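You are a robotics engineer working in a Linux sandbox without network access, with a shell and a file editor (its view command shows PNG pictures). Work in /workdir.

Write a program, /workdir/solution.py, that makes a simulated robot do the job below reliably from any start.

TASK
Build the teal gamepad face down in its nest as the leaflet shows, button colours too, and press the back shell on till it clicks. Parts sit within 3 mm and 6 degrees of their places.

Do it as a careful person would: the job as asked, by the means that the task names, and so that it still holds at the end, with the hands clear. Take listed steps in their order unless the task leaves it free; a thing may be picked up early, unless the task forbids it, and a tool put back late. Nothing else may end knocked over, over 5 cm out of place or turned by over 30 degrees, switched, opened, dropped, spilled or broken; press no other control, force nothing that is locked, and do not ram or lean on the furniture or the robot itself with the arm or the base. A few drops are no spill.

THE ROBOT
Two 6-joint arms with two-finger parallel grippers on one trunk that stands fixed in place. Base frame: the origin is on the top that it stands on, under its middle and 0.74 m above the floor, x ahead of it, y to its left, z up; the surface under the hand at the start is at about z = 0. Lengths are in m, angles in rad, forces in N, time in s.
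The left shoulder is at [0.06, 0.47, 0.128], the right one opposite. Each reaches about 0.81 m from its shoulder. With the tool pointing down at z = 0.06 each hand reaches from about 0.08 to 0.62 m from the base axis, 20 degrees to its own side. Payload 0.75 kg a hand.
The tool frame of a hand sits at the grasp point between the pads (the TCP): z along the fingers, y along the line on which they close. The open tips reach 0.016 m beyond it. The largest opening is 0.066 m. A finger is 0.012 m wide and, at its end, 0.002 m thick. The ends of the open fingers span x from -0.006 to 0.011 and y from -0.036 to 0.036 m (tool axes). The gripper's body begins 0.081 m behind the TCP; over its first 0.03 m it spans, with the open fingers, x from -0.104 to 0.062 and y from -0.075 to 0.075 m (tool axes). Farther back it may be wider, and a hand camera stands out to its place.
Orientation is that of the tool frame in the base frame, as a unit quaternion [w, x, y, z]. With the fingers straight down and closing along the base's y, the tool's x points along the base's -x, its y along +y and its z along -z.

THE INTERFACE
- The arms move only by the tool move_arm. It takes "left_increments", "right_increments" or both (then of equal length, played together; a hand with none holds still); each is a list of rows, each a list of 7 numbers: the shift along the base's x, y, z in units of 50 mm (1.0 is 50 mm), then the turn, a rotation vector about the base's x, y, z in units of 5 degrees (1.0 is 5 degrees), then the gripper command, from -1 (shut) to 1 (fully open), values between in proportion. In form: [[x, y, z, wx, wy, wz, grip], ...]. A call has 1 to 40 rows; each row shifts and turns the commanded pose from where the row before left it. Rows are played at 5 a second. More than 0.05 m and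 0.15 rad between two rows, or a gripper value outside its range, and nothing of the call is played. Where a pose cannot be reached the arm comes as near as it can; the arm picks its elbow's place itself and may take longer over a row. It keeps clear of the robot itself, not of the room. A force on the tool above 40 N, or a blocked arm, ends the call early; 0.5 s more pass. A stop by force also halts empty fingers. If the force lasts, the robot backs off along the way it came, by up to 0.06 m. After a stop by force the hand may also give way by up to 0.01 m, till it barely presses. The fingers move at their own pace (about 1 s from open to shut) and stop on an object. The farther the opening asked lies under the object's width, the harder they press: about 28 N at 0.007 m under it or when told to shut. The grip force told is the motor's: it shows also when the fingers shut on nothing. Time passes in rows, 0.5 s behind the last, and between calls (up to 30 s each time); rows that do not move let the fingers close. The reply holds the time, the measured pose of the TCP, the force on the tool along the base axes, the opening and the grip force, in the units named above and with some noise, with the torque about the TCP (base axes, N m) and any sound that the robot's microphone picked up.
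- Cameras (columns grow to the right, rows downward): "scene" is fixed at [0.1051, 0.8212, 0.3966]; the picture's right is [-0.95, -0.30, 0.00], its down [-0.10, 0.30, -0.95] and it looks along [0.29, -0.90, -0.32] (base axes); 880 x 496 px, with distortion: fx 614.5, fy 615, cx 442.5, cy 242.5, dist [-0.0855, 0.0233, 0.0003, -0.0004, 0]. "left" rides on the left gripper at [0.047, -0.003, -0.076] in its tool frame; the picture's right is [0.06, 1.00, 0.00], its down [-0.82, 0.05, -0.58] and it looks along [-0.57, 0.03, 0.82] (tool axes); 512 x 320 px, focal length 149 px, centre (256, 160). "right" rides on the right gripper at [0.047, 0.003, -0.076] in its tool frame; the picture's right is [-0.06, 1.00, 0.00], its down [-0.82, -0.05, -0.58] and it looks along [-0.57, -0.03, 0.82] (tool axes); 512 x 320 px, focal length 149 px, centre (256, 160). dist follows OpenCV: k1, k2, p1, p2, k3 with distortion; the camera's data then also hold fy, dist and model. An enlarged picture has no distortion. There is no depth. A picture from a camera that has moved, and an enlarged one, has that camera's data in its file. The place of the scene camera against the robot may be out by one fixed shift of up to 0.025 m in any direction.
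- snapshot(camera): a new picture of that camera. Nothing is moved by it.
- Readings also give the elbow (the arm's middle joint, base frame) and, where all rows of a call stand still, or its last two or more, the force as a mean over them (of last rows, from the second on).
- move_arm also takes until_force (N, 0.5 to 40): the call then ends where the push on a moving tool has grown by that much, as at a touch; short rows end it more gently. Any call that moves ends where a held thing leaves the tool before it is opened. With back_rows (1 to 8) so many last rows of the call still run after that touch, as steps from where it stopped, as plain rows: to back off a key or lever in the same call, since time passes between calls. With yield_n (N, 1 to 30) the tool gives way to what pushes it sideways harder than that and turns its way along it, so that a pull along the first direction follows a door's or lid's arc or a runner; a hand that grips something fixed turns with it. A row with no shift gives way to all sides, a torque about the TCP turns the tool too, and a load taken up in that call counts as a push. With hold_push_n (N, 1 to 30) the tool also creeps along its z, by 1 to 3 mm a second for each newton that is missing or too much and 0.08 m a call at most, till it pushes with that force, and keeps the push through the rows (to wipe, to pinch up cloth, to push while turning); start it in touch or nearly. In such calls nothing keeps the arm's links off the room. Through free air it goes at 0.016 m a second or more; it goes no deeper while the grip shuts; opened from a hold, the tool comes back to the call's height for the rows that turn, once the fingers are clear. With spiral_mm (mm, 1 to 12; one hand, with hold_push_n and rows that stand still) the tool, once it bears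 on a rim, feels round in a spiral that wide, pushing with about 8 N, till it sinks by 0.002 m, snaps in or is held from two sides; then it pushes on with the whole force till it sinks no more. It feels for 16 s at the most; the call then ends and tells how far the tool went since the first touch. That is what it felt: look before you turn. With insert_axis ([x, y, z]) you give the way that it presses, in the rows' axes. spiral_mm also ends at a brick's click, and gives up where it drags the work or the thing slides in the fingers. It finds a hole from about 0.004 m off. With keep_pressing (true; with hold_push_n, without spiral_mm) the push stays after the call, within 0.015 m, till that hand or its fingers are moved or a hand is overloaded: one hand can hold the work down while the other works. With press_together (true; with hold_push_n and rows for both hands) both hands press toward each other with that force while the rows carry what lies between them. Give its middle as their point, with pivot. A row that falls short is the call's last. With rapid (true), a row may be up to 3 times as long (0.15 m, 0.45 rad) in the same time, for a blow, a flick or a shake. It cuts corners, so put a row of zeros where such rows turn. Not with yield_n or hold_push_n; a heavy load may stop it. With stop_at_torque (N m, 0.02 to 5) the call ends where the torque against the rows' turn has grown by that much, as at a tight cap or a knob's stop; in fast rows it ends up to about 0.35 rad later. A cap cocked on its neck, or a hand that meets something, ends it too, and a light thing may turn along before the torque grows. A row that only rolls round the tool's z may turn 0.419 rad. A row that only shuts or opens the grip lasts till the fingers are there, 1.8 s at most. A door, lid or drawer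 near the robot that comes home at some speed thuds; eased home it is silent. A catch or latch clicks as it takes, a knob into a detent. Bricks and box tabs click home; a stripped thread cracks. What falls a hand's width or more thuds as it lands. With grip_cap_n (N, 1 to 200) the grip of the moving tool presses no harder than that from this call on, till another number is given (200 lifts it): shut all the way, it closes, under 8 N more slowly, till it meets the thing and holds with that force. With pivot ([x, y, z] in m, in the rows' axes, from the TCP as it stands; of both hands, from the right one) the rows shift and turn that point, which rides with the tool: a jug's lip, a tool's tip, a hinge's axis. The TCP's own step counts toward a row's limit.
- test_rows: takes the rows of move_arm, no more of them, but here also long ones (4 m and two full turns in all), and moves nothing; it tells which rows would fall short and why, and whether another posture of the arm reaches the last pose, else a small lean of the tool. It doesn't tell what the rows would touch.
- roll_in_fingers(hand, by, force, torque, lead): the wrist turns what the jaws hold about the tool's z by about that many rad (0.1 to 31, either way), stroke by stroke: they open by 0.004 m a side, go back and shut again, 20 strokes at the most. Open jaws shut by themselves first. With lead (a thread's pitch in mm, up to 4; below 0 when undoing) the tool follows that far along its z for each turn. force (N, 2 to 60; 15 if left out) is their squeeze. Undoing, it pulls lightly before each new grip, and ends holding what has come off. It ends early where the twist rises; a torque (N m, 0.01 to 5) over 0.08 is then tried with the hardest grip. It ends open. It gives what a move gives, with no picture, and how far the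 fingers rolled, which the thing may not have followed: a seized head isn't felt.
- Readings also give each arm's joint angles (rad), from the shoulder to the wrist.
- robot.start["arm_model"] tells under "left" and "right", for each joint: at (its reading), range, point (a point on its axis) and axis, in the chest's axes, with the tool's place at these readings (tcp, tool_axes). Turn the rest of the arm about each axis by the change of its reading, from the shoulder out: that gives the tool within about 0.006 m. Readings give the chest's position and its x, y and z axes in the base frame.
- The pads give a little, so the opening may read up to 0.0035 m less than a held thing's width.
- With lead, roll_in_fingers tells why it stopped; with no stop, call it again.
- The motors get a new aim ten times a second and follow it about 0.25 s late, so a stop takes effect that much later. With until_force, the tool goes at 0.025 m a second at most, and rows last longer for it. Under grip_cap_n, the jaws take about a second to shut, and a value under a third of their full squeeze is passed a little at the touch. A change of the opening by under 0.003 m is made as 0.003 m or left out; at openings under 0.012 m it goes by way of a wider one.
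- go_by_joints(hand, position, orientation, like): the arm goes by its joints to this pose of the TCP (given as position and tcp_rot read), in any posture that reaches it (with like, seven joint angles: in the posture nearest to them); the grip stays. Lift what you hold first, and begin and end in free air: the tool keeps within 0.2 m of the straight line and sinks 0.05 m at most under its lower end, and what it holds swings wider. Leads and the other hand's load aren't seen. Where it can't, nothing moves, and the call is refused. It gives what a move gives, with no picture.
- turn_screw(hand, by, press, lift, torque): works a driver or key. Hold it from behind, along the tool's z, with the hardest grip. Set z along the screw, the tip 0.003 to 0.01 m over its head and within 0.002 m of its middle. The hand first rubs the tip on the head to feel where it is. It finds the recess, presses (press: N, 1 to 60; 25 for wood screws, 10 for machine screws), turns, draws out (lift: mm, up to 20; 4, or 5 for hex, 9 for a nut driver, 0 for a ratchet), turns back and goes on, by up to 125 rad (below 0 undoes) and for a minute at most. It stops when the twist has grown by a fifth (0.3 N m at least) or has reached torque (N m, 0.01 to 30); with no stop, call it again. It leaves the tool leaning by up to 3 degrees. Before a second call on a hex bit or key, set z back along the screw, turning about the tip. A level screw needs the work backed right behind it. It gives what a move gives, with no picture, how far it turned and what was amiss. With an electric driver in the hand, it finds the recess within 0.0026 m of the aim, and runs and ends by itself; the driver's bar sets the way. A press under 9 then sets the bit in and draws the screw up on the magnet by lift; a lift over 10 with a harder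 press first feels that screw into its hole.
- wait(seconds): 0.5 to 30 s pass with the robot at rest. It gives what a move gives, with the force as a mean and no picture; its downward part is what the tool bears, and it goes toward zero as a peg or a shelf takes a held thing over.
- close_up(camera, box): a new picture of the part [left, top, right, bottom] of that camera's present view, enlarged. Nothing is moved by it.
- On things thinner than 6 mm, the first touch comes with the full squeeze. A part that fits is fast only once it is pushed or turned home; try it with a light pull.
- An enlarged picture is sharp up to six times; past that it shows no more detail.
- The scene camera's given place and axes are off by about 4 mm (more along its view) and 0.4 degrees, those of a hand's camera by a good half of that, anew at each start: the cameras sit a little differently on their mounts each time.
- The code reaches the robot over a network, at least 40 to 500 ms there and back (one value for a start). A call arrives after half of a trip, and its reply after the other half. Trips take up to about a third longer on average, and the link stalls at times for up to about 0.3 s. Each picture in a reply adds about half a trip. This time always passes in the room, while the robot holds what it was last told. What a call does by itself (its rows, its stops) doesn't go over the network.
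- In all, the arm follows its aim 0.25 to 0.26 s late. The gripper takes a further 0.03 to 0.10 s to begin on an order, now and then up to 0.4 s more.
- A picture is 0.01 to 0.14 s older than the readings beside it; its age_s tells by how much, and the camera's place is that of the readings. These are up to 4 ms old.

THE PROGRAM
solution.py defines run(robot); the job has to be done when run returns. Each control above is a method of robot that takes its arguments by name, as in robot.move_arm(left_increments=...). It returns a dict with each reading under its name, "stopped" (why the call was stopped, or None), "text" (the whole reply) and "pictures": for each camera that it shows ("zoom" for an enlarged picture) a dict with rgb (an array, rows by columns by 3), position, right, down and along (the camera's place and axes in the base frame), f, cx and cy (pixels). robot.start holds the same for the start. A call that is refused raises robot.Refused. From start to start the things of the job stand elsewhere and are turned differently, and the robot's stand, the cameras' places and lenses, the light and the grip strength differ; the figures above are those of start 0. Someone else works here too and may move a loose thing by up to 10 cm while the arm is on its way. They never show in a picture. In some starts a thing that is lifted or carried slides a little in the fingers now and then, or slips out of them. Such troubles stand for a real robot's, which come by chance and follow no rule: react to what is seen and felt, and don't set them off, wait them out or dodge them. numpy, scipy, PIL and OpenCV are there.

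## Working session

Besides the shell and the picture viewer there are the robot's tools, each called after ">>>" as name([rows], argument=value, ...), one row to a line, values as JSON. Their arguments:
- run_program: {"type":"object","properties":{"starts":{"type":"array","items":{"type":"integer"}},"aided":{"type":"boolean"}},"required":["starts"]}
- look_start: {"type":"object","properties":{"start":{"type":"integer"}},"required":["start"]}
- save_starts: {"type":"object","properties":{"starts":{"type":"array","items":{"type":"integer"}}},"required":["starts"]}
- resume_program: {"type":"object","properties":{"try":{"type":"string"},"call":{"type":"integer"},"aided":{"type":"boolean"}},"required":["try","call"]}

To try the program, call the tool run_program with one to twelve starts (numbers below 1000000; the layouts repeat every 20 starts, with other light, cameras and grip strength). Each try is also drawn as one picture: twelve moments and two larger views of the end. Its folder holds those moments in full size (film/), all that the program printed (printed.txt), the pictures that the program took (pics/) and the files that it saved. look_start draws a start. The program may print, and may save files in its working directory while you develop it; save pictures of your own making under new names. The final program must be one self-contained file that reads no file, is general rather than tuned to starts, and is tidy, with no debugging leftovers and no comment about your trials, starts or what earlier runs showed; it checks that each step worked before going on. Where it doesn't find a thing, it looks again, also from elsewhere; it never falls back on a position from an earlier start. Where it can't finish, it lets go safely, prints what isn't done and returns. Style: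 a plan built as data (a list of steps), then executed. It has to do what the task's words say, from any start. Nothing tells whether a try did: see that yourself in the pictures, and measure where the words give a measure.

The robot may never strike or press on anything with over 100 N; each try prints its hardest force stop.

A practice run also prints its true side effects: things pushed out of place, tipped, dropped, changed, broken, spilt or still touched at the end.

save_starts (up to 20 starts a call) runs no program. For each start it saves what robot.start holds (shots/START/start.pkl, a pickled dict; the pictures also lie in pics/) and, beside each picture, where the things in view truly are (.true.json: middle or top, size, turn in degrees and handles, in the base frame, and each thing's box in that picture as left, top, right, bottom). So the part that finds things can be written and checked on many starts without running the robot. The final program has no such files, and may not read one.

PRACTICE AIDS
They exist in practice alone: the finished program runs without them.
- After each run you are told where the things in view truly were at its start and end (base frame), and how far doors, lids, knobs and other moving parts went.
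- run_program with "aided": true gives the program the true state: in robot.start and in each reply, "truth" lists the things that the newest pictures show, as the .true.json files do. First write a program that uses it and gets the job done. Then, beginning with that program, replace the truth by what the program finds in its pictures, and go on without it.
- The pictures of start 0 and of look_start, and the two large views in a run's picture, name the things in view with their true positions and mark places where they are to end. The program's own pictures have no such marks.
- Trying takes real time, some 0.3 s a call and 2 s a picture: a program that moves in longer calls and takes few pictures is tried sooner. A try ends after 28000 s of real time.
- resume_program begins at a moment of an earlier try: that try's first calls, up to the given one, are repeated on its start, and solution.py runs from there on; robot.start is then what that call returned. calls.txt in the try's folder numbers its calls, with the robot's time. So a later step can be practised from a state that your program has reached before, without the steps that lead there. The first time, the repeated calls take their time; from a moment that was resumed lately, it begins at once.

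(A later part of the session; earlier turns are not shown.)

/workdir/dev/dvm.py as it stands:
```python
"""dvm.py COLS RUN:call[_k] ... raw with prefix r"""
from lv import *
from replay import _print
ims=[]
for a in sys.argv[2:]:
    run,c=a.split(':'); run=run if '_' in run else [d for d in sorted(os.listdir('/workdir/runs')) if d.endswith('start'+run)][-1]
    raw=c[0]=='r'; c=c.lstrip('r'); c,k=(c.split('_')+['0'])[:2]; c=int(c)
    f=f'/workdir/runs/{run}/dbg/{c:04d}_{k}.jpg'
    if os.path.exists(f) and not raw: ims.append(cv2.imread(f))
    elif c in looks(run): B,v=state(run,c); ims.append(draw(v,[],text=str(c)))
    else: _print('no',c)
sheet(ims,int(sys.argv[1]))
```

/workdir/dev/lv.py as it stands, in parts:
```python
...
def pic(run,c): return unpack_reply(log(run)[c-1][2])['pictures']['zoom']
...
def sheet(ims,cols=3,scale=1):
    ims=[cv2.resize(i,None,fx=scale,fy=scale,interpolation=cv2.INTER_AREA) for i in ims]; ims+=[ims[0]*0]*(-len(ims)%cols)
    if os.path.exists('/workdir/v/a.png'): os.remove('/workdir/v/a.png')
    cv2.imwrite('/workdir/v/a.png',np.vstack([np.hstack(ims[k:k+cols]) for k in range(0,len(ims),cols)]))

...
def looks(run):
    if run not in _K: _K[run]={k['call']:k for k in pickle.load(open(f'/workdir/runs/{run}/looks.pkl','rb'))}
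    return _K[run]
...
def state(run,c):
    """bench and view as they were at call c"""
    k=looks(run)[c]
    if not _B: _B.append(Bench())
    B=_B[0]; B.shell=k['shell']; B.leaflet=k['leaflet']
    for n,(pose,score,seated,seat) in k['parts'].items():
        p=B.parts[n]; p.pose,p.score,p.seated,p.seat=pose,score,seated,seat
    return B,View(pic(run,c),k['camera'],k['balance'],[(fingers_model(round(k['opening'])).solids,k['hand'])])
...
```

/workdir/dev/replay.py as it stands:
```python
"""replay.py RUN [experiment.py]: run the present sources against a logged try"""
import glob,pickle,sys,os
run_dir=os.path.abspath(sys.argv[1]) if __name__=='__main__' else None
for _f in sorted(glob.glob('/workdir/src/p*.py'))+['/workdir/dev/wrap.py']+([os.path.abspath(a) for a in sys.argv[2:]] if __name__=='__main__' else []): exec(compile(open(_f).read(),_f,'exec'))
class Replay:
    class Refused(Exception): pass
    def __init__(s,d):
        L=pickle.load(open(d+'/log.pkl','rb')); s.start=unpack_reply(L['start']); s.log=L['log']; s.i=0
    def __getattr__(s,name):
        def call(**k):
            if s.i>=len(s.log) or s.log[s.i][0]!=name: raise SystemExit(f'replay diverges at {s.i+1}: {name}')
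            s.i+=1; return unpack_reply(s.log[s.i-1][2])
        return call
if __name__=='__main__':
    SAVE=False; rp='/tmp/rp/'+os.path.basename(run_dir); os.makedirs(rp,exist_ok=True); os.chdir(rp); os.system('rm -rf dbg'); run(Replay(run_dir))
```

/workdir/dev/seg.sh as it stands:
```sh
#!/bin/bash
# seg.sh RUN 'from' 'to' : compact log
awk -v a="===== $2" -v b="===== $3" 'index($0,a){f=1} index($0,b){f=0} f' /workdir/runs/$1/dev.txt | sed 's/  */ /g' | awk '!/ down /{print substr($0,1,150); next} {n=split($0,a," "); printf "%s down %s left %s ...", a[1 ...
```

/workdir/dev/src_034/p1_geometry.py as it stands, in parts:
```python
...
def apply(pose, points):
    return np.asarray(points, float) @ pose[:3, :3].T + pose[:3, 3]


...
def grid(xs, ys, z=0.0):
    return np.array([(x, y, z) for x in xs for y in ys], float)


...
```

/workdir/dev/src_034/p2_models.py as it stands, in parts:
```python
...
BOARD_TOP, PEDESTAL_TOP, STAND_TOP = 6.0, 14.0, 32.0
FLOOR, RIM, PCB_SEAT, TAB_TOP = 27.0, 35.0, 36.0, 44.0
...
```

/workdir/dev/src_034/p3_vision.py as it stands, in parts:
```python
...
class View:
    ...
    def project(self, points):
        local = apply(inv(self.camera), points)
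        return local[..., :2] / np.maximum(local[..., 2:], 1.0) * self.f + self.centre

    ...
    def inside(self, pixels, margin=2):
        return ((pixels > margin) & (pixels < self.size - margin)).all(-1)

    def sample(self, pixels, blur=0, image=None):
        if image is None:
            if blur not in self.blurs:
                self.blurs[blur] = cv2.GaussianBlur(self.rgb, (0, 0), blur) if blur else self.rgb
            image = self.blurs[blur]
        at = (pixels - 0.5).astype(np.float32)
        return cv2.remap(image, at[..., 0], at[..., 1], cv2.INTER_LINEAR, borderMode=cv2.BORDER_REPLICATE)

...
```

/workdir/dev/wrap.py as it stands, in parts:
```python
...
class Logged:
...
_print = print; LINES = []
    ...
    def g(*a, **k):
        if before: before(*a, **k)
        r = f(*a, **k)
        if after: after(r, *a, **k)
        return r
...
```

```bash
cd /workdir/dev; ./seg.sh 034_start303 'cross' zzz | cut -c1-200 | head -60; ./seg.sh 034_start307 'right pad' 'battery' | cut -c1-220
```

```text
[177 440s] ===== cross
[180 454s] located [231.1 153.2 6.6] tilt 0.0 yaw 0.5 s0.80
[180 454s] plan right final c3.9 w30 o42.0 pick az 91 lean -20 put az 0 lean -20 q3 1.68
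[184 466s] approach q0.44 n124 [-0.7 -2. -2.6 -0. 0.1 0. ] 
[184 466s] >>> Trouble: the cross is no longer where it was.
[186 470s] see_shell q1.00 n310 [-0.5 0.6 0.2 0. 0. -0.1] 
[186 470s] ===== cross
[189 478s] located [231.3 153.2 6.8] tilt 0.0 yaw 0.5 s0.87
[189 478s] plan right final c4.0 w30 o42.0 pick az 91 lean -25 put az 0 lean -25 q3 1.73
[193 490s] approach q0.48 n125 [-0.7 -2. -2.8 -0.1 0.1 -0. ] 
[193 490s] >>> Trouble: the cross is no longer where it was.
[195 498s] see_shell q0.99 n326 [-0.2 -0.9 0.6 -0.3 -0. -0.1] 
[195 498s] ===== cross
[201 524s] located [229.4 151.9 5.8] tilt 0.0 yaw 0.5 s0.63
[201 524s] plan right final c4.1 w30 o42.0 pick az 91 lean -20 put az 0 lean -20 q3 1.69
[204 529s] approach q0.42 n124 [ 0.9 -0.7 -1.6 0. 0.1 0.1] 
[204 529s] >>> Trouble: the cross is no longer where it was.
[206 533s] see_shell q1.00 n303 [ 0.3 0.3 0.2 0. -0.1 0. ] 
[206 533s] ===== cross
[212 558s] located [229.8 151.9 4.1] tilt 0.0 yaw 0.5 s0.76
[212 558s] plan right final c4.6 w30 o42.0 pick az 91 lean -20 put az 0 lean -20 q3 1.68
[215 567s] approach q0.41 n124 [ 0.9 -0.5 -0.1 -0. 0.1 0.1] 
[215 567s] >>> Trouble: the cross is no longer where it was.
[217 574s] see_shell q0.99 n324 [-0.2 -0.3 0.4 -0.3 0.1 -0. ] 
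[217 574s] ===== cross
[223 603s] located [229.8 151.9 4.8] tilt 0.0 yaw 0.5 s0.65
[223 603s] plan right final c5.7 w30 o42.0 pick az 91 lean -25 put az 0 lean -25 q3 1.73
[226 612s] approach q0.42 n125 [ 0.6 -0.7 -0.9 -0. 0.1 0. ] 
[226 612s] >>> Trouble: the cross is no longer where it was.
[228 620s] see_shell q1.00 n321 [ 0.1 0.3 0.1 -0.1 -0.2 0.1] 
[228 620s] ===== cross
[235 644s] located [231.7 153.5 6.9] tilt 0.0 yaw 0.5 s0.80
[235 644s] plan right final c5.2 w30 o42.0 pick az 91 lean -20 put az 0 lean -20 q3 1.69
[239 664s] approach q0.43 n124 [-1.1 -2.1 -2.7 -0. 0. -0.1] 
[239 664s] >>> Trouble: the cross is no longer where it was.
[241 668s] see_shell q1.00 n317 [ 0. 0.3 0.2 -0. -0.1 -0. ] 
[241 668s] ===== cross
[248 688s] located [231.5 152.9 6.3] tilt 0.0 yaw 0.5 s0.80
[248 688s] plan right final c5.9 w30 o42.0 pick az 91 lean -25 put az 0 lean -25 q3 1.73
[252 708s] approach q0.42 n125 [-1.1 -1.8 -2.4 -0. 0.1 -0.1] 
[252 708s] >>> Trouble: the cross is no longer where it was.
[254 712s] see_shell q1.00 n307 [-0.1 -0.2 0.2 0. -0. -0. ] 
[254 712s] ===== cross
[260 738s] located [229.8 152.1 5. ] tilt 0.0 yaw 0.5 s0.71
[260 738s] plan left RELAY [270. 90. 6.] c3.8 w30 o42.0 pick az -29 lean -20 put az -60 lean -20 q3 2.00
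[264 753s] approach q0.88 n123 [ 1.5 1.4 1.7 0. -0.1 0.1] 
[269 down pick left -0.2 ... 9.7/0.6/4 3.8/1.1/5 2.1/1.0/4 -0.2/0.2/1
[271 764s] grip 28.5
[273 766s] measure_load q0.84 n102 [-0.8 0.1 -0.1 0. 0.1 -0.2] 
[273 766s] plan left RELAY [270. 90. 6.] c3.9 w30 o42.0 pick - put az -50 lean -20 q3 1.99
[273 766s] turn [231.4 153. 34.3] tilt 0.5 yaw -23.5
[276 773s] measure_load q0.84 n104 [-0. -0.1 -0. 0.1 -0.1 -0.4] 
[284 down set_down left 1.1 ... 4.3/0.6/1 1.1/0.3/8 1.1/0.2/10 1.1/0.2/11
[293 814s] located [269.8 88.2 6.4] tilt 0.0 yaw -44.8 s0.68
[293 814s] plan right final c3.4 w30 o42.0 pick az 30 lean -15 put az 75 lean -15 q3 1.72
[297 832s] approach q0.36 n123 [-1.3 -0.6 -1.7 -0. -0. 0. ] 
[297 832s] >>> Trouble: the cross is no longer where it was.
[297 832s] >>> Not done: install cross; install left pad; install right pad; install left motor; install right motor; install main board; install batt
[298 837s] >>> sim 837 real 1182 cpu 230
[325 661s] ===== right pad
[327 664s] located [302.8 141.3 15.2] tilt 0.1 yaw -0.0 s0.92
[327 664s] plan right final c5.2 w35 o47.0 pick az 75 lean -25 put az 0 lean -25 q3 1.73
[331 683s] approach q0.95 n123 [-2.6 -0.7 -2.4 0.1 0.1 0.3] 
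[336 down pick left -3.8 ... 3.3/0.6/2 2.3/0.3/2 1.7/0.6/3 -3.8/1.2/3
[339 down pick left 0.2 ... 0. -0.2] 2.1/0.8/-1 0.2/0.6/1
[340 697s] grip 0.0
[342 702s] >>> Trouble: the fingers missed the right pad.
[344 706s] see_shell q1.00 n252 [-1. 1.1 0.3 0. -0.1 0.1] 
[344 706s] ===== right pad
[347 714s] located [301.5 142.3 14.9] tilt 0.0 yaw -0.2 s0.93
[347 714s] plan right final c5.9 w35 o47.0 pick az 60 lean -25 put az 0 lean -25 q3 1.73
[351 731s] approach q0.97 n122 [-2.5 -1. -2.2 0.1 0. -0.2] 
[356 down pick left -1.6 ... 9.9/1.5/3 1.9/1.5/1 3.1/1.4/0 -1.6/0.7/-1
[360 down pick left -0.5 ... ] 6.0/1.1/4 1.1/1.2/1 -0.5/0.7/0
[362 747s] grip 32.2
[363 750s] DROP right pad 7 15
[366 756s] see_shell q0.99 n155 [ 0.3 0.6 -0.5 -0. -0.2 -0. ] 
[366 756s] >>> Trouble: the right pad has left the fingers.
[367 758s] grip 0.0
[369 762s] see_shell q1.00 n266 [ 0.8 -0.9 0.1 -0.2 -0. 0.2] 
[369 762s] ===== right pad
[393 885s] located [323.9 62. 9.9] tilt 180.0 yaw -0.0 s0.95
[395 896s] see_shell q1.00 n231 [-1. 0.4 0.4 0.2 0. -0.2] 
[396 896s] sits_right q0.95 n124 [-0. 0.5 -0.7 0.2 0.2 -0.1] across 0.1 along 0.8
[399 908s] see_shell q0.98 n214 [ 0.3 -0.6 1. -0.1 0.2 -0.1] 
[400 908s] sits_right q0.84 n118 [-0.3 -0.3 -0.6 0.2 -0.3 -0. ] across 0.0 along 0.8
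[400 908s] plan left RELAY [271. 76. 44.] c68.1 w35 o47.0 pick az 93 lean 35 put az -150 lean -70 q3 1.49
[403 922s] approach q1.00 n92 [ 2.2 0.9 0.8 -0. 0. -0. ] 
[407 down pick left 0.3 ... 6.4/2.6/4 5.8/1.3/4 2.6/1.3/1 0.3/0.3/2
[409 931s] grip 32.2
[414 946s] measure_load q0.05 n77 [ 0.4 -0.1 0. 0. -0. 0.1] 
[414 946s] measure_load q0.64 n86 [ 4.6 0.1 1.8 -0.1 2.3 -0.2] 
[420 down set_down left -0.4 ... 7.4/1.0/2 5.0/0.4/3 3.0/0.5/4 -0.4/0.9/2
[428 976s] not confirmed [271. 74. 43.]
[434 1005s] located [284.1 80.9 7.2] tilt 0.0 yaw -180.0 s0.96
[434 1005s] plan right final c4.0 w35 o47.0 pick az 60 lean -15 put az 0 lean -15 q3 1.63
[438 1017s] approach q0.78 n120 [-2.5 -0.2 -1.7 0.1 -0. 0. ] 
[443 down pick left 0.3 ... 8.8/0.2/2 4.5/1.3/3 1.9/0.7/2 0.3/0.4/3
[445 1027s] grip 32.2
[449 1035s] see_shell q0.96 n180 [-0.3 0.9 -0.2 -0.1 -0.2 -0.1] 
[450 1035s] measure_load q0.66 n106 [ 0.6 -0. 0.3 -0.2 -0.1 0.5] 
[450 1035s] measure_load q0.67 n105 [ 0.6 -0. 0.3 -0.5 -0. 0.4] 
[460 down insert left 1.0 ... 1.5/0.9/3 1.2/0.5/6 1.1/0.4/10 1.0/0.3/14
[464 1056s] see_shell q1.00 n211 [ 0.3 0.3 -0.3 -0.1 -0.1 0.1] 
[465 1056s] sits_right q0.86 n114 [ 0.2 0.7 0. -0.4 -0.4 0.1] across 0.8 along -0.1
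[465 1056s] ===== left motor
[467 1063s] located [171.6 -99.7 -0.5] tilt 0.1 yaw 168.0 s0.87
[467 1063s] plan right final c1.2 w22 o34.0 pick az 93 lean -0 put az -75 lean -0 q3 1.03
[470 1071s] approach q0.85 n211 [-0. 0.2 0.8 -0. 0.1 0.3] 
[475 down pick left -0.4 ... 5.5/1.1/3 2.7/0.0/3 1.8/1.1/3 -0.4/1.4/4
[477 1080s] grip 20.3
[481 1092s] see_shell q0.99 n156 [-0.4 -0.7 0.6 -0.4 0. 0.1] 
[482 1092s] measure_load q0.78 n179 [ 0.2 -0. 0. -0.1 0.2 0.2] 
[482 1092s] measure_load q0.78 n179 [ 0.2 0. 0. -0.2 0.2 0.2] 
[491 down insert left 0.5 ... 5.9/1.6/2 5.5/0.6/2 3.8/0.6/3 0.5/0.4/4
[495 1112s] see_shell q0.99 n221 [-0.5 -0.3 -0.1 -0.1 -0.2 -0.1] 
[496 1112s] sits_right q0.87 n183 [ 0.2 0.4 -0. -0.1 -0.1 -0.1] across 0.5 along 0.1
[496 1112s] ===== right motor
[498 1129s] located [ 354.5 -157.1 6.1] tilt 0.1 yaw -12.6 s0.86
[498 1129s] plan right final c0.9 w22 o34.0 pick az 47 lean 0 put az 60 lean -0 q3 1.67
[501 1140s] approach q0.82 n223 [-0.4 -1.1 0.7 0.2 0.1 0.6] 
[505 down pick left 0.5 ... 14.1/1.1/3 6.6/0.8/4 2.8/0.5/3 0.5/0.9/4
[507 1149s] grip 20.5
[511 1156s] see_shell q1.00 n168 [1.1 0.2 0.4 0.2 0. 0. ] 
[512 1156s] measure_load q0.86 n190 [ 0.3 -0. 0.5 0.2 -0.1 1.2] 
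[520 down insert left 0.6 ... 9.2/0.4/-1 4.9/0.6/2 4.4/0.3/5 0.6/0.1/6
[524 1174s] see_shell q1.00 n240 [-0.5 0.2 0.3 0.2 0. 0.1] 
[525 1174s] sits_right q0.87 n194 [-0.1 0.1 0.4 -0.3 0.1 -1. ] across 0.3 along -0.3
[525 1174s] ===== main board
[527 1191s] located [ 428.2 -231.3 32.1] tilt 0.1 yaw 0.1 s0.85
[527 1191s] plan right final c0.7 w34.8 o46.8 pick az 90 lean -0 put az 90 lean -0 q3 1.25
[530 1199s] approach q0.98 n251 [ 0. -0.4 0.4 0.1 0.1 0.1] 
[534 down pick left -0.6 ... 9.4/0.4/5 4.7/1.0/3 1.8/0.7/3 -0.6/0.7/3
[536 1208s] grip 33.5
[537 1210s] DROP main board 8 16
[540 1217s] see_shell q0.90 n156 [-0. -0.4 -0.2 0.1 0.1 -0.1] 
[542 1222s] >>> Trouble: the main board has left the fingers.
[543 1223s] grip 0.0
[545 1225s] see_shell q0.93 n267 [-0.3 0.7 0.2 0.1 0. 0. ] 
[545 1225s] ===== main board
[559 1304s] located [ 339.7 -138. 40.5] tilt 32.6 yaw 3.4 s0.80
[559 1304s] plan right final c2.3 w34.8 o46.8 pick az 93 lean -33 put az 90 lean -0 q3 1.25
[561 1318s] approach q0.98 n224 [-0. -0.4 0.2 0.6 0.5 0.5] 
[566 down pick left -0.9 ... 10.5/1.8/4 5.5/0.6/4 2.4/0.8/4 -0.9/0.4/3
[568 1330s] grip 35.9
[572 1337s] see_shell q1.00 n150 [ 0. -0.3 0.5 0.1 0. -0. ] 
[575 1342s] measure_load q0.56 n229 [-0.1 -0.7 0.6 -0.7 1.6 1.4] 
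[575 1342s] measure_load q0.87 n228 [-0. -0.8 0.6 -4.7 2.7 1.2] 
[588 down insert left 0.6 ... 5.3/0.9/4 2.3/0.4/4 0.9/0.3/10 0.6/0.4/11
[592 1368s] see_shell q1.00 n178 [-0.3 0.5 0.2 0.1 0.1 0.1] 
[593 1368s] sits_right q0.99 n243 [-0.2 0.8 0.2 -1.8 -2.8 -0.2] across 0.6 along 0.1
```

```bash
cd /workdir/dev; python3 dvm.py 3 034_start303:r184 034_start303:184 034_start303:264 034_start303:r297 034_start303:297 034_start303:204
```

```text
(no output)
```

View /workdir/v/a.png

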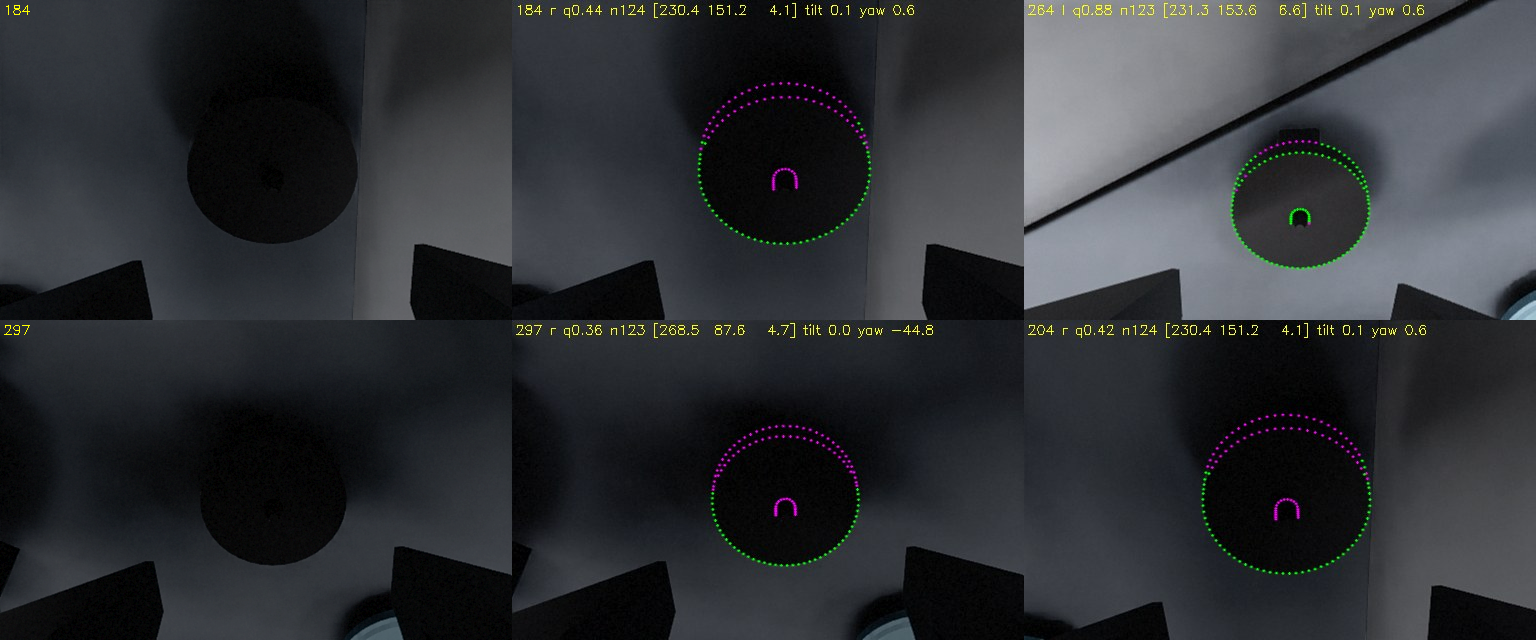

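```bash
cd /workdir/dev; cat > t30.py <<'P'
from lv import *
from replay import _print
ims=[]
for c in (184,297,204):
    B,v=state('034_start303',c); g=v.rgb.mean(2)
    _print(c, np.percentile(g,[1,10,50,90]).round(1), 'disc', g[200:230,250:290].mean().round(1), g[200:230,250:290].std().round(2), 'top', g[105:125,260:290].mean().round(1), 'shadow', g[70:88,260:290].mean().round(1), g[70:88,260:290].std().round(2))
    ims.append(cv2.cvtColor(np.clip(cv2.GaussianBlur(g,(0,0),1.2)*14,0,255).astype(np.uint8),cv2.COLOR_GRAY2BGR))
sheet(ims,3)
# darkness of all logged cross views
from t11 import step_at
for run in sorted(os.listdir('/workdir/runs')):
    if run[:3] not in ('024','026','034') : continue
    out=[]
    for k in pickle.load(open(f'/workdir/runs/{run}/keep.pkl','rb')):
        if k['name']=='cross': out.append(f"{k['who'][:3]}{k['q']*100:.0f}/{np.median(pic(run,k['call'])['rgb']):.0f}")
    _print(run,' '.join(out))
P
python3 t30.py
```

```text
184 [ 0.3  2.  23.  45.7] disc 3.0 0.77 top 1.7 shadow 0.7 0.62
297 [ 0.   1.  11.7 29.4] disc 2.1 0.71 top 0.8 shadow 5.7 1.86
204 [ 0.   1.7 19.4 41. ] disc 2.3 0.74 top 1.1 shadow 0.8 0.7
024_start12 app83/56 mea84/44 mea82/44 mea86/48 che94/87
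024_start16 app89/105 mea89/91 mea82/99 app91/87 mea86/62 mea91/61 che93/197
024_start19 app82/75 mea77/71 mea77/71 mea86/49 app0/66 app88/43 mea90/30 mea91/48 che88/115
024_start44 app82/63 mea74/56 mea75/56 mea72/52 mea71/52 che96/89
024_start51 app82/100 mea81/71 mea86/31 app83/38 mea78/44 mea79/44 mea81/21 mea85/22 che94/107
024_start57 app82/55 mea86/47 mea87/39 che89/122
024_start62 app73/36 mea85/34 mea78/51 mea79/51 mea83/51 che95/98
024_start66 app74/50 mea79/46 mea80/46 mea86/66 mea85/64 che95/104
024_start70 app89/105 mea89/96 mea88/44 app91/59 mea81/52 mea89/43 che96/135
024_start75 app81/42 mea89/38 mea90/25 che89/113
026_start202 app91/62 mea87/56 mea86/74 che93/107
026_start204 app81/81 mea82/69 mea81/69 che97/138
026_start209 app87/62 mea88/55 mea92/51 che87/108
026_start210 app91/165 mea91/137 mea90/80 app92/86 mea83/73 mea85/59 che95/190
026_start215 app82/47 mea87/37 mea38/23 mea39/23 app88/112 mea87/85 mea85/56 che95/106
026_start216 app80/61 mea78/50 mea79/50 mea77/43 mea77/43 app89/52 mea78/49 mea75/49 mea77/26 mea77/26 che91/142
026_start218 app90/87 mea89/76 mea29/110 mea54/110 app92/95 mea91/67 mea83/43 che94/167
026_start219 app75/75 mea74/77 mea75/77 mea75/39 mea77/39 app88/40 mea81/44 mea87/45 che89/110
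034_start301 app80/74 mea87/56 mea82/62 app88/76 mea85/54 mea86/54 mea86/64 sit94/133
034_start303 app44/23 app48/20 app42/19 app41/17 app42/19 app43/19 app42/19 app88/80 mea84/59 mea84/36 app36/12
034_start305 app92/85 mea89/72 mea83/75 app92/75 mea92/66 mea93/60 sit94/148
034_start307 app91/91 mea87/54 mea87/44 app78/39 mea82/33 mea92/26 sit86/111 sit95/89
034_start308 app76/40 mea87/31 mea82/27 sit86/110
034_start311 app91/91 mea79/81 mea79/81 mea86/40 app89/52 mea80/53 mea79/53 mea80/31 mea80/31 sit85/125 sit92/116
034_start313 app81/71 mea85/49 mea86/78 sit96/112
034_start314 app88/82 mea90/93 mea87/69 app94/88 mea84/73 mea93/55 mea92/70 sit95/164 sit93/130
```

View /workdir/v/a.png

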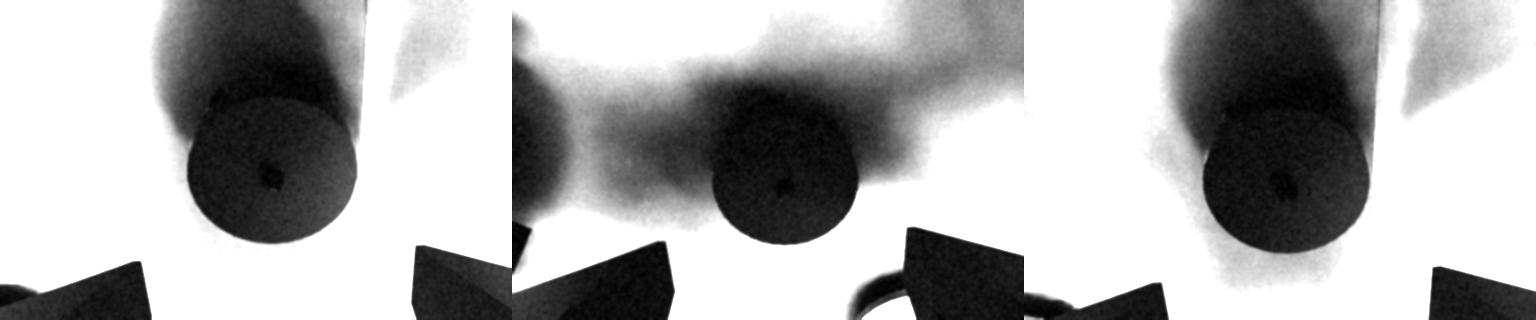

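```bash
cd /workdir/dev; ./seg.sh 034_start301 'right pad' 'left motor' | cut -c1-200 | head -16; grep -h -B1 -A1 "down pick" ../runs/034_start301/dev.txt | grep -A3 -E "^\[32[0-9] " | cut -c1-250;  grep -h -E "^\[(14[0-9]|15[0-9]|16[0-9]|17[0-9]) " ../runs/034_start313/dev.txt | cut -c1-220; grep -h -E "^\[(33[0-9]|34[0-2]) " ../runs/034_start307/dev.txt | cut -c1-250; grep -h "down pick" ../runs/034*/dev.txt ../runs/024*/dev.txt | awk '{print $6}' | sort -n | awk '{a[NR]=$1} END{print NR, a[1],a[2],a[3],a[4],a[5],a[6],a[7],a[8],a[9],a[10],a[11],a[12],a[15],a[20], "...", a[NR-3],a[NR-2],a[NR-1],a[NR]}'
```

```text
[308 645s] ===== right pad
[310 649s] located [307.6 138.9 14.7] tilt 0.0 yaw 0.1 s0.92
[310 649s] plan right final c5.2 w35 o47.0 pick az 60 lean -25 put az -1 lean -25 q3 1.73
[314 667s] approach q0.98 n123 [-1.9 -0.9 -1. 0.2 0.1 -0. ] 
[318 down pick left -2.1 ... 12.1/1.0/-0 2.2/1.4/0 2.1/0.9/3 -2.1/0.1/2
[322 down pick left -3.3 ... 0.1] 6.6/0.6/3 3.4/1.3/4 -3.3/2.0/3
[326 down pick left -2.6 ... 0.1] 1.5/2.1/-1 4.7/3.6/2 -2.6/3.6/-2
[327 689s] >>> Trouble: the fingers do not get around the right pad.
[329 692s] see_shell q0.98 n258 [-0.1 -0.1 0.3 -0. -0.2 -0.1] 
[329 692s] ===== right pad
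[331 697s] located [305.4 138. 14.3] tilt 0.1 yaw 0.0 s0.94
[331 697s] plan right final c5.4 w35 o47.0 pick az 60 lean -25 put az -1 lean -25 q3 1.73
[334 707s] approach q0.97 n123 [-0.2 0.1 -0.5 0.1 0.1 -0. ] 
[338 down pick left -2.6 ... 14.2/0.8/3 4.3/0.2/2 3.6/1.3/3 -2.6/1.2/-1
[344 down pick left -0.5 ... 5.9/0.9/0 3.3/0.5/1 0.9/0.7/0 -0.5/0.6/-0
[346 726s] grip 32.2
[322 680s]   down pick left -3.3 [-0.8 -1.9 -3.3 -0.5  0.2  0.1] 6.6/0.6/3 3.4/1.3/4 -3.3/2.0/3
[326 687s]   down pick left -2.6 [-1.6 -3.2 -2.6 -0.9  0.2  0.1] 1.5/2.1/-1 4.7/3.6/2 -2.6/3.6/-2
[327 689s] >>> Trouble: the fingers do not get around the right pad.
--
[334 707s]   approach q0.97 n123 [-0.2  0.1 -0.5  0.1  0.1 -0. ] 
[338 714s]   down pick left -2.6 [-0.3 -1.2 -2.6 -0.1  0.2  0. ] 14.2/0.8/3 4.3/0.2/2 3.6/1.3/3 -2.6/1.2/-1
[142 359s]   down insert left 0.0 [ 0.6 -0.3  0.   0.4 -0.3 -0.3] 13.6/0.3/2 12.7/1.1/3 6.6/0.2/-1 5.4/0.8/3 2.1/1.0/3 0.7/0.8/3 0.0/0.7/3
[146 369s]   see_shell q1.00 n243 [-0.1  0.2 -0.6 -0.1  0.   0.2] 
[147 369s]   sits_right q0.88 n49 [-0.3  0.1  0.2  0.5 -0.7  0.7] across 0.3 along -0.3
[147 369s] ===== blue button
[149 378s] located [445.  -86.7   5.5] tilt 79.4 yaw 0.9 s0.87
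[149 378s] plan right RELAY [357. -21.  11.] c29.5 w14 o26.0 pick az 3 lean -21 put az 63 lean -21 q3 1.47
[152 389s]   approach q0.93 n83 [-1.6 -0.5  0.3  0.4 -0.1 -0.1] 
[156 395s]   down pick left 0.3 [ 0.2 -0.5  0.3  0.1  0.1 -0.1] 14.2/1.8/3 5.9/0.5/4 2.5/0.9/3 0.3/0.5/2
[157 396s]   grip 0.0
[159 400s] >>> Trouble: the fingers missed the blue button.
[161 404s]   see_shell q0.96 n366 [ 0.1  0.1 -0.1 -0.1 -0.1 -0.1] 
[161 404s] ===== blue button
[165 419s] not confirmed [450. -87.   7.]
[169 435s] located [456.8 -40.7   5.9] tilt 78.9 yaw 154.4 s0.95
[169 435s] plan left RELAY [225.  60.   6.] c9.6 w14 o26.0 pick az -25 lean -44 put az -45 lean 35 q3 0.96
[173 451s]   approach q0.99 n82 [-0.6  3.6 -1.  -0.3 -0.   0.4] 
[178 458s]   down pick left 0.5 [ 0.   0.2  0.5 -0.1 -0.3  0.2] 21.1/0.9/3 11.7/0.7/3 3.1/1.0/3 1.0/0.4/3 0.5/0.2/2
[331 683s]   approach q0.95 n123 [-2.6 -0.7 -2.4  0.1  0.1  0.3] 
[336 691s]   down pick left -3.8 [-0.6 -1.  -3.8 -0.   0.2 -0.3] 11.6/1.4/-1 3.3/0.6/2 2.3/0.3/2 1.7/0.6/3 -3.8/1.2/3
[339 695s]   down pick left 0.2 [-0.3 -0.5  0.2  0.2  0.  -0.2] 2.1/0.8/-1 0.2/0.6/1
[340 697s]   grip 0.0
[342 702s] >>> Trouble: the fingers missed the right pad.
282 -5.1 -4.1 -3.8 -3.7 -3.7 -3.4 -3.3 -3.2 -2.9 -2.8 -2.7 -2.7 -2.6 -2.1 ... 0.7 0.7 0.7 0.7
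```

```bash
cd /workdir/dev; cat > t30.py <<'P'
from lv import *
from replay import _print
out=[]
for run in sorted(os.listdir('/workdir/runs')):
    if run[:3] not in ('021','024','026','034') : continue
    r={}
    for k in pickle.load(open(f'/workdir/runs/{run}/keep.pkl','rb')):
        if k['who'] in ('approach','pick','measure_load'):
            g=cv2.GaussianBlur(pic(run,k['call'])['rgb'].astype(np.float32).mean(2),(0,0),1.5)
            r.setdefault(k['arm'],[]).append((np.percentile(g,0.5),np.median(g),k['q'],k['name'],k['call']))
    for a,v in r.items():
        lo=sorted(v,key=lambda x:x[2])[:2]
        out.append((np.median([x[1] for x in v]),f"{run[-8:]} {a[0]} black {np.median([x[0] for x in v]):.0f} med {np.median([x[1] for x in v]):.0f} min {min(x[1] for x in v):.0f} low "+' '.join(f"{x[3][-9:]}@{x[4]}:{x[2]:.2f}" for x in lo)))
out.sort()
for _,l in out[:12]+out[-4:]: _print(l)
P
python3 t30.py
```

```text
start303 r black 0 med 18 min 9 low cross@297:0.36 cross@215:0.41
_start62 l black 1 med 38 min 32 low left pad@305:0.71 left pad@305:0.72
_start42 l black 1 med 42 min 42 low left pad@259:0.64 left pad@259:0.69
_start50 l black 2 med 43 min 34 low ow button@137:0.61 ow button@137:0.61
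_start18 r black 2 med 44 min 30 low ue button@149:0.61 cross@229:0.64
_start51 r black 2 med 46 min 21 low ain board@417:0.71 battery@449:0.72
_start14 r black 2 med 46 min 25 low eft motor@320:0.68 eft motor@331:0.72
_start44 r black 3 med 48 min 26 low ain board@410:0.62 ain board@410:0.65
_start49 r black 2 med 48 min 27 low battery@463:0.59 ain board@416:0.64
start303 l black 2 med 49 min 35 low ue button@136:0.77 cross@273:0.84
_start11 r black 3 med 49 min 28 low ain board@597:0.10 ain board@516:0.17
start219 r black 2 med 50 min 32 low left pad@298:0.08 left pad@298:0.12
start210 r black 4 med 99 min 58 low ain board@432:0.00 ain board@432:0.00
start218 l black 5 med 101 min 99 low left pad@244:0.56 left pad@244:0.56
start210 l black 5 med 111 min 61 low left pad@266:0.76 left pad@266:0.76
start202 l black 3 med 114 min 76 low ack shell@503:0.03 ack shell@503:0.08
```

```bash
cd /workdir/dev; cat > t30.py <<'P'
from lv import *
from replay import _print
out=[]
for run in sorted(os.listdir('/workdir/runs')):
    if run[:3] not in ('024','026','034') : continue
    r={}
    for c,k in looks(run).items():
        if 8<c<36 and k['shell'] is not None and k['leaflet'] is None:
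            B,v=state(run,c)
            pts=v.project(apply(B.shell, grid(range(-2,10,2),range(-8,9,2),FLOOR))); pb=v.project(apply(B.shell, grid(range(-70,-50,4),range(-16,17,4),BOARD_TOP)))
            if v.inside(pts).all() and v.inside(pb).all():
                r.setdefault(k['arm'],[]).append((np.median(v.sample(pts[None])),np.median(v.sample(pb[None]))))
    for a,v in r.items():
        w,b=np.median(v,0); out.append((b,f"{run[-8:]} {a[0]} white {w:.0f} board {b:.0f}"))
out.sort()
_print(' | '.join(l for _,l in out[:10]+out[len(out)//2:][:2]+out[-4:]))
P
python3 t30.py; python3 dvm.py 4 $(grep -h -E "see_shell|approach|measure_load|sits_right" ../runs/034_start303/dev.txt | head -16 | sed 's/^\[\([0-9]*\) .*/034_start303:r\1/' | uniq | head -12)
```

```text
start303 r white 79 board 28 | _start12 l white 159 board 66 | start311 l white 166 board 68 | _start44 l white 175 board 72 | start209 l white 161 board 72 | start216 l white 193 board 73 | _start62 l white 152 board 74 | _start57 l white 207 board 75 | start303 l white 164 board 75 | start305 l white 181 board 76 | start307 l white 185 board 86 | start219 l white 174 board 87 | start210 r white 245 board 121 | start314 l white 220 board 122 | _start16 r white 251 board 131 | start210 l white 243 board 140
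```

View /workdir/v/a.png

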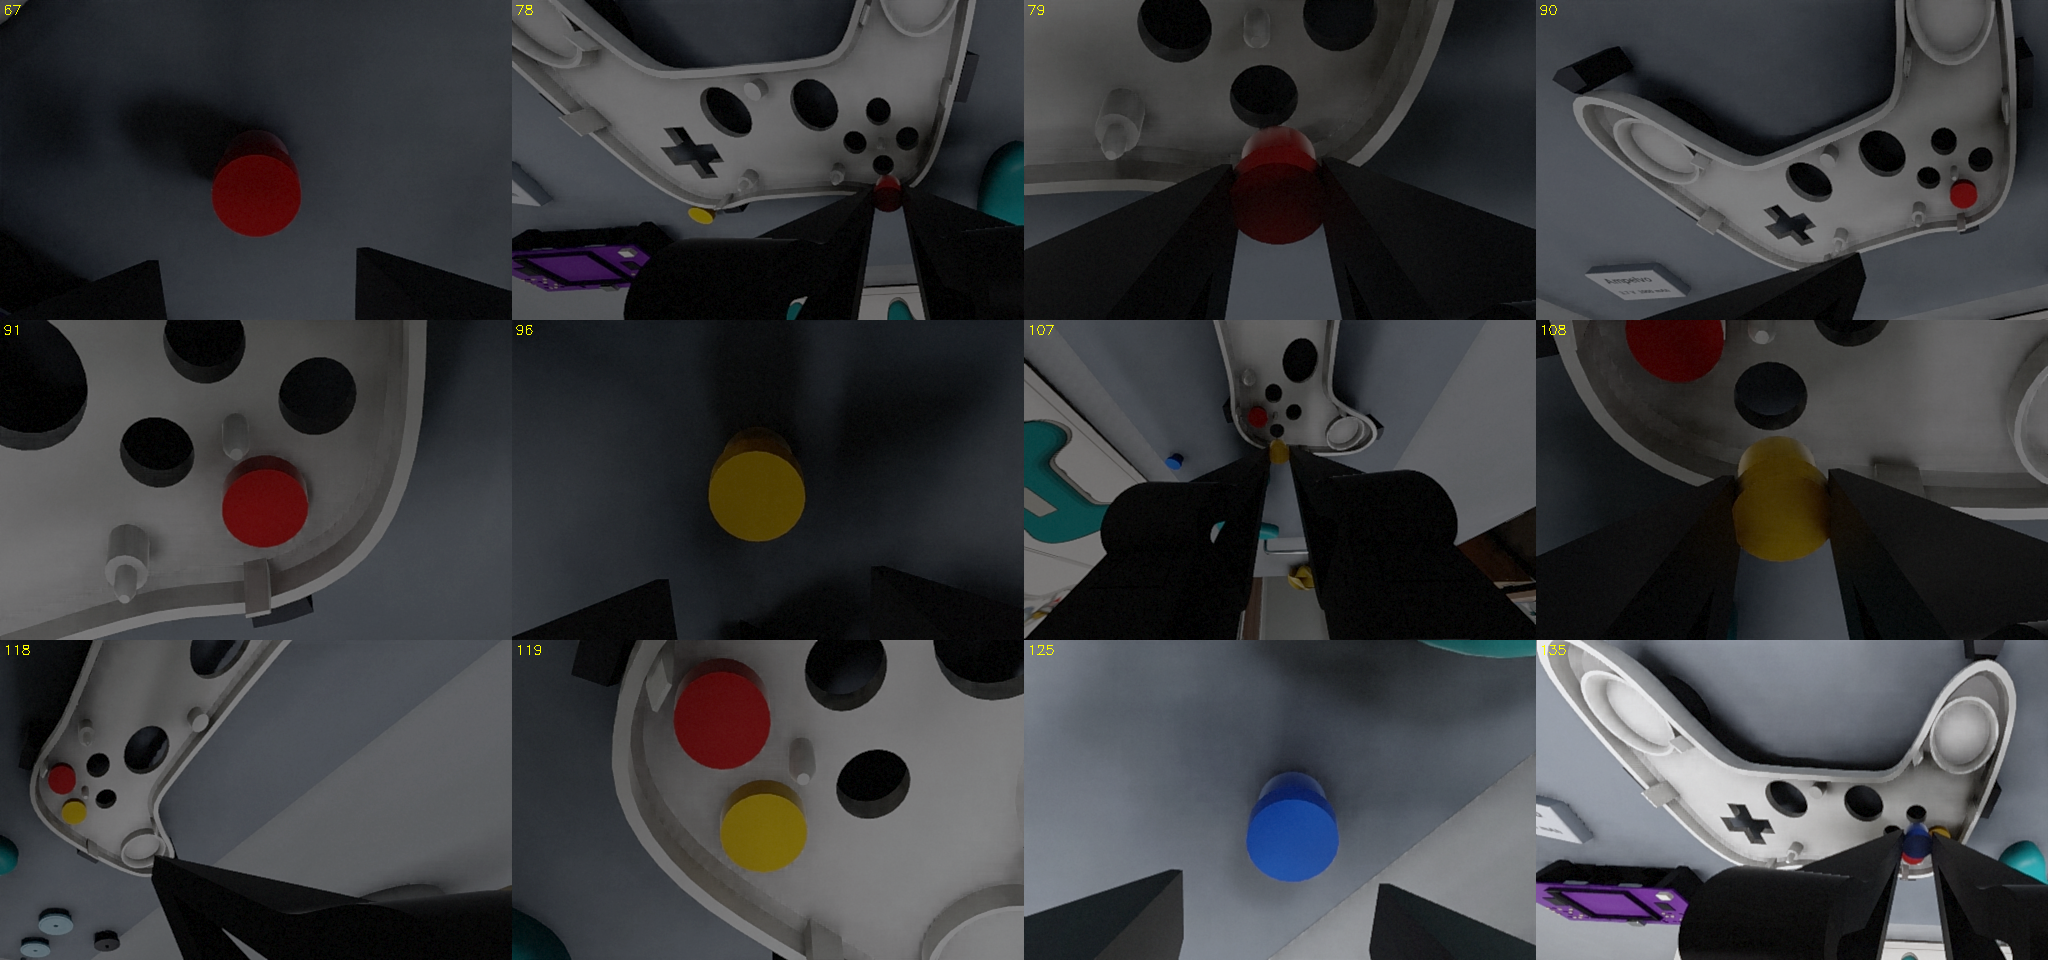

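>>> save_starts(starts=[1000,1001,1002,1003,1004,1005,1006,1007,1008,1009,1010,1011,1012,1013,1014,1015,1016,1017,1018,1019])

```text
shots/1000: start.pkl, pics/000_scene.true.json, pics/000_right.true.json, pics/000_left.true.json
shots/1001: start.pkl, pics/000_scene.true.json, pics/000_right.true.json, pics/000_left.true.json
shots/1002: start.pkl, pics/000_scene.true.json, pics/000_right.true.json, pics/000_left.true.json
shots/1003: start.pkl, pics/000_scene.true.json, pics/000_right.true.json, pics/000_left.true.json
shots/1004: start.pkl, pics/000_scene.true.json, pics/000_right.true.json, pics/000_left.true.json
shots/1005: start.pkl, pics/000_scene.true.json, pics/000_right.true.json, pics/000_left.true.json
shots/1006: start.pkl, pics/000_scene.true.json, pics/000_right.true.json, pics/000_left.true.json
shots/1007: start.pkl, pics/000_scene.true.json, pics/000_right.true.json, pics/000_left.true.json
shots/1008: start.pkl, pics/000_scene.true.json, pics/000_right.true.json, pics/000_left.true.json
shots/1009: start.pkl, pics/000_scene.true.json, pics/000_right.true.json, pics/000_left.true.json
shots/1010: start.pkl, pics/000_scene.true.json, pics/000_right.true.json, pics/000_left.true.json
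shots/1011: start.pkl, pics/000_scene.true.json, pics/000_right.true.json, pics/000_left.true.json
shots/1012: start.pkl, pics/000_scene.true.json, pics/000_right.true.json, pics/000_left.true.json
shots/1013: start.pkl, pics/000_scene.true.json, pics/000_right.true.json, pics/000_left.true.json
shots/1014: start.pkl, pics/000_scene.true.json, pics/000_right.true.json, pics/000_left.true.json
shots/1015: start.pkl, pics/000_scene.true.json, pics/000_right.true.json, pics/000_left.true.json
shots/1016: start.pkl, pics/000_scene.true.json, pics/000_right.true.json, pics/000_left.true.json
shots/1017: start.pkl, pics/000_scene.true.json, pics/000_right.true.json, pics/000_left.true.json
shots/1018: start.pkl, pics/000_scene.true.json, pics/000_right.true.json, pics/000_left.true.json
shots/1019: start.pkl, pics/000_scene.true.json, pics/000_right.true.json, pics/000_left.true.json
```

```bash
ls /workdir/shots | wc -l
```

```text
40
```

>>> save_starts(starts=[1020,1021,1022,1023,1024,1025,1026,1027,1028,1029,1030,1031,1032,1033,1034,1035,1036,1037,1038,1039])

```text
shots/1020: start.pkl, pics/000_scene.true.json, pics/000_right.true.json, pics/000_left.true.json
shots/1021: start.pkl, pics/000_scene.true.json, pics/000_right.true.json, pics/000_left.true.json
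shots/1022: start.pkl, pics/000_scene.true.json, pics/000_right.true.json, pics/000_left.true.json
shots/1023: start.pkl, pics/000_scene.true.json, pics/000_right.true.json, pics/000_left.true.json
shots/1024: start.pkl, pics/000_scene.true.json, pics/000_right.true.json, pics/000_left.true.json
shots/1025: start.pkl, pics/000_scene.true.json, pics/000_right.true.json, pics/000_left.true.json
shots/1026: start.pkl, pics/000_scene.true.json, pics/000_right.true.json, pics/000_left.true.json
shots/1027: start.pkl, pics/000_scene.true.json, pics/000_right.true.json, pics/000_left.true.json
shots/1028: start.pkl, pics/000_scene.true.json, pics/000_right.true.json, pics/000_left.true.json
shots/1029: start.pkl, pics/000_scene.true.json, pics/000_right.true.json, pics/000_left.true.json
shots/1030: start.pkl, pics/000_scene.true.json, pics/000_right.true.json, pics/000_left.true.json
shots/1031: start.pkl, pics/000_scene.true.json, pics/000_right.true.json, pics/000_left.true.json
shots/1032: start.pkl, pics/000_scene.true.json, pics/000_right.true.json, pics/000_left.true.json
shots/1033: start.pkl, pics/000_scene.true.json, pics/000_right.true.json, pics/000_left.true.json
shots/1034: start.pkl, pics/000_scene.true.json, pics/000_right.true.json, pics/000_left.true.json
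shots/1035: start.pkl, pics/000_scene.true.json, pics/000_right.true.json, pics/000_left.true.json
shots/1036: start.pkl, pics/000_scene.true.json, pics/000_right.true.json, pics/000_left.true.json
shots/1037: start.pkl, pics/000_scene.true.json, pics/000_right.true.json, pics/000_left.true.json
shots/1038: start.pkl, pics/000_scene.true.json, pics/000_right.true.json, pics/000_left.true.json
shots/1039: start.pkl, pics/000_scene.true.json, pics/000_right.true.json, pics/000_left.true.json
```

>>> save_starts(starts=[1040,1041,1042,1043,1044,1045,1046,1047,1048,1049,1050,1051,1052,1053,1054,1055,1056,1057,1058,1059])

```text
shots/1040: start.pkl, pics/000_scene.true.json, pics/000_right.true.json, pics/000_left.true.json
shots/1041: start.pkl, pics/000_scene.true.json, pics/000_right.true.json, pics/000_left.true.json
shots/1042: start.pkl, pics/000_scene.true.json, pics/000_right.true.json, pics/000_left.true.json
shots/1043: start.pkl, pics/000_scene.true.json, pics/000_right.true.json, pics/000_left.true.json
shots/1044: start.pkl, pics/000_scene.true.json, pics/000_right.true.json, pics/000_left.true.json
shots/1045: start.pkl, pics/000_scene.true.json, pics/000_right.true.json, pics/000_left.true.json
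shots/1046: start.pkl, pics/000_scene.true.json, pics/000_right.true.json, pics/000_left.true.json
shots/1047: start.pkl, pics/000_scene.true.json, pics/000_right.true.json, pics/000_left.true.json
shots/1048: start.pkl, pics/000_scene.true.json, pics/000_right.true.json, pics/000_left.true.json
shots/1049: start.pkl, pics/000_scene.true.json, pics/000_right.true.json, pics/000_left.true.json
shots/1050: start.pkl, pics/000_scene.true.json, pics/000_right.true.json, pics/000_left.true.json
shots/1051: start.pkl, pics/000_scene.true.json, pics/000_right.true.json, pics/000_left.true.json
shots/1052: start.pkl, pics/000_scene.true.json, pics/000_right.true.json, pics/000_left.true.json
shots/1053: start.pkl, pics/000_scene.true.json, pics/000_right.true.json, pics/000_left.true.json
shots/1054: start.pkl, pics/000_scene.true.json, pics/000_right.true.json, pics/000_left.true.json
shots/1055: start.pkl, pics/000_scene.true.json, pics/000_right.true.json, pics/000_left.true.json
shots/1056: start.pkl, pics/000_scene.true.json, pics/000_right.true.json, pics/000_left.true.json
shots/1057: start.pkl, pics/000_scene.true.json, pics/000_right.true.json, pics/000_left.true.json
shots/1058: start.pkl, pics/000_scene.true.json, pics/000_right.true.json, pics/000_left.true.json
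shots/1059: start.pkl, pics/000_scene.true.json, pics/000_right.true.json, pics/000_left.true.json
```

>>> save_starts(starts=[1060,1061,1062,1063,1064,1065,1066,1067,1068,1069,1070,1071,1072,1073,1074,1075,1076,1077,1078,1079])

```text
shots/1060: start.pkl, pics/000_scene.true.json, pics/000_right.true.json, pics/000_left.true.json
shots/1061: start.pkl, pics/000_scene.true.json, pics/000_right.true.json, pics/000_left.true.json
shots/1062: start.pkl, pics/000_scene.true.json, pics/000_right.true.json, pics/000_left.true.json
shots/1063: start.pkl, pics/000_scene.true.json, pics/000_right.true.json, pics/000_left.true.json
shots/1064: start.pkl, pics/000_scene.true.json, pics/000_right.true.json, pics/000_left.true.json
shots/1065: start.pkl, pics/000_scene.true.json, pics/000_right.true.json, pics/000_left.true.json
shots/1066: start.pkl, pics/000_scene.true.json, pics/000_right.true.json, pics/000_left.true.json
shots/1067: start.pkl, pics/000_scene.true.json, pics/000_right.true.json, pics/000_left.true.json
shots/1068: start.pkl, pics/000_scene.true.json, pics/000_right.true.json, pics/000_left.true.json
shots/1069: start.pkl, pics/000_scene.true.json, pics/000_right.true.json, pics/000_left.true.json
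shots/1070: start.pkl, pics/000_scene.true.json, pics/000_right.true.json, pics/000_left.true.json
shots/1071: start.pkl, pics/000_scene.true.json, pics/000_right.true.json, pics/000_left.true.json
shots/1072: start.pkl, pics/000_scene.true.json, pics/000_right.true.json, pics/000_left.true.json
shots/1073: start.pkl, pics/000_scene.true.json, pics/000_right.true.json, pics/000_left.true.json
shots/1074: start.pkl, pics/000_scene.true.json, pics/000_right.true.json, pics/000_left.true.json
shots/1075: start.pkl, pics/000_scene.true.json, pics/000_right.true.json, pics/000_left.true.json
shots/1076: start.pkl, pics/000_scene.true.json, pics/000_right.true.json, pics/000_left.true.json
shots/1077: start.pkl, pics/000_scene.true.json, pics/000_right.true.json, pics/000_left.true.json
shots/1078: start.pkl, pics/000_scene.true.json, pics/000_right.true.json, pics/000_left.true.json
shots/1079: start.pkl, pics/000_scene.true.json, pics/000_right.true.json, pics/000_left.true.json
```

>>> save_starts(starts=[1080,1081,1082,1083,1084,1085,1086,1087,1088,1089,1090,1091,1092,1093,1094,1095,1096,1097,1098,1099])

```text
shots/1080: start.pkl, pics/000_scene.true.json, pics/000_right.true.json, pics/000_left.true.json
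shots/1081: start.pkl, pics/000_scene.true.json, pics/000_right.true.json, pics/000_left.true.json
shots/1082: start.pkl, pics/000_scene.true.json, pics/000_right.true.json, pics/000_left.true.json
shots/1083: start.pkl, pics/000_scene.true.json, pics/000_right.true.json, pics/000_left.true.json
shots/1084: start.pkl, pics/000_scene.true.json, pics/000_right.true.json, pics/000_left.true.json
shots/1085: start.pkl, pics/000_scene.true.json, pics/000_right.true.json, pics/000_left.true.json
shots/1086: start.pkl, pics/000_scene.true.json, pics/000_right.true.json, pics/000_left.true.json
shots/1087: start.pkl, pics/000_scene.true.json, pics/000_right.true.json, pics/000_left.true.json
shots/1088: start.pkl, pics/000_scene.true.json, pics/000_right.true.json, pics/000_left.true.json
shots/1089: start.pkl, pics/000_scene.true.json, pics/000_right.true.json, pics/000_left.true.json
shots/1090: start.pkl, pics/000_scene.true.json, pics/000_right.true.json, pics/000_left.true.json
shots/1091: start.pkl, pics/000_scene.true.json, pics/000_right.true.json, pics/000_left.true.json
shots/1092: start.pkl, pics/000_scene.true.json, pics/000_right.true.json, pics/000_left.true.json
shots/1093: start.pkl, pics/000_scene.true.json, pics/000_right.true.json, pics/000_left.true.json
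shots/1094: start.pkl, pics/000_scene.true.json, pics/000_right.true.json, pics/000_left.true.json
shots/1095: start.pkl, pics/000_scene.true.json, pics/000_right.true.json, pics/000_left.true.json
shots/1096: start.pkl, pics/000_scene.true.json, pics/000_right.true.json, pics/000_left.true.json
shots/1097: start.pkl, pics/000_scene.true.json, pics/000_right.true.json, pics/000_left.true.json
shots/1098: start.pkl, pics/000_scene.true.json, pics/000_right.true.json, pics/000_left.true.json
shots/1099: start.pkl, pics/000_scene.true.json, pics/000_right.true.json, pics/000_left.true.json
```

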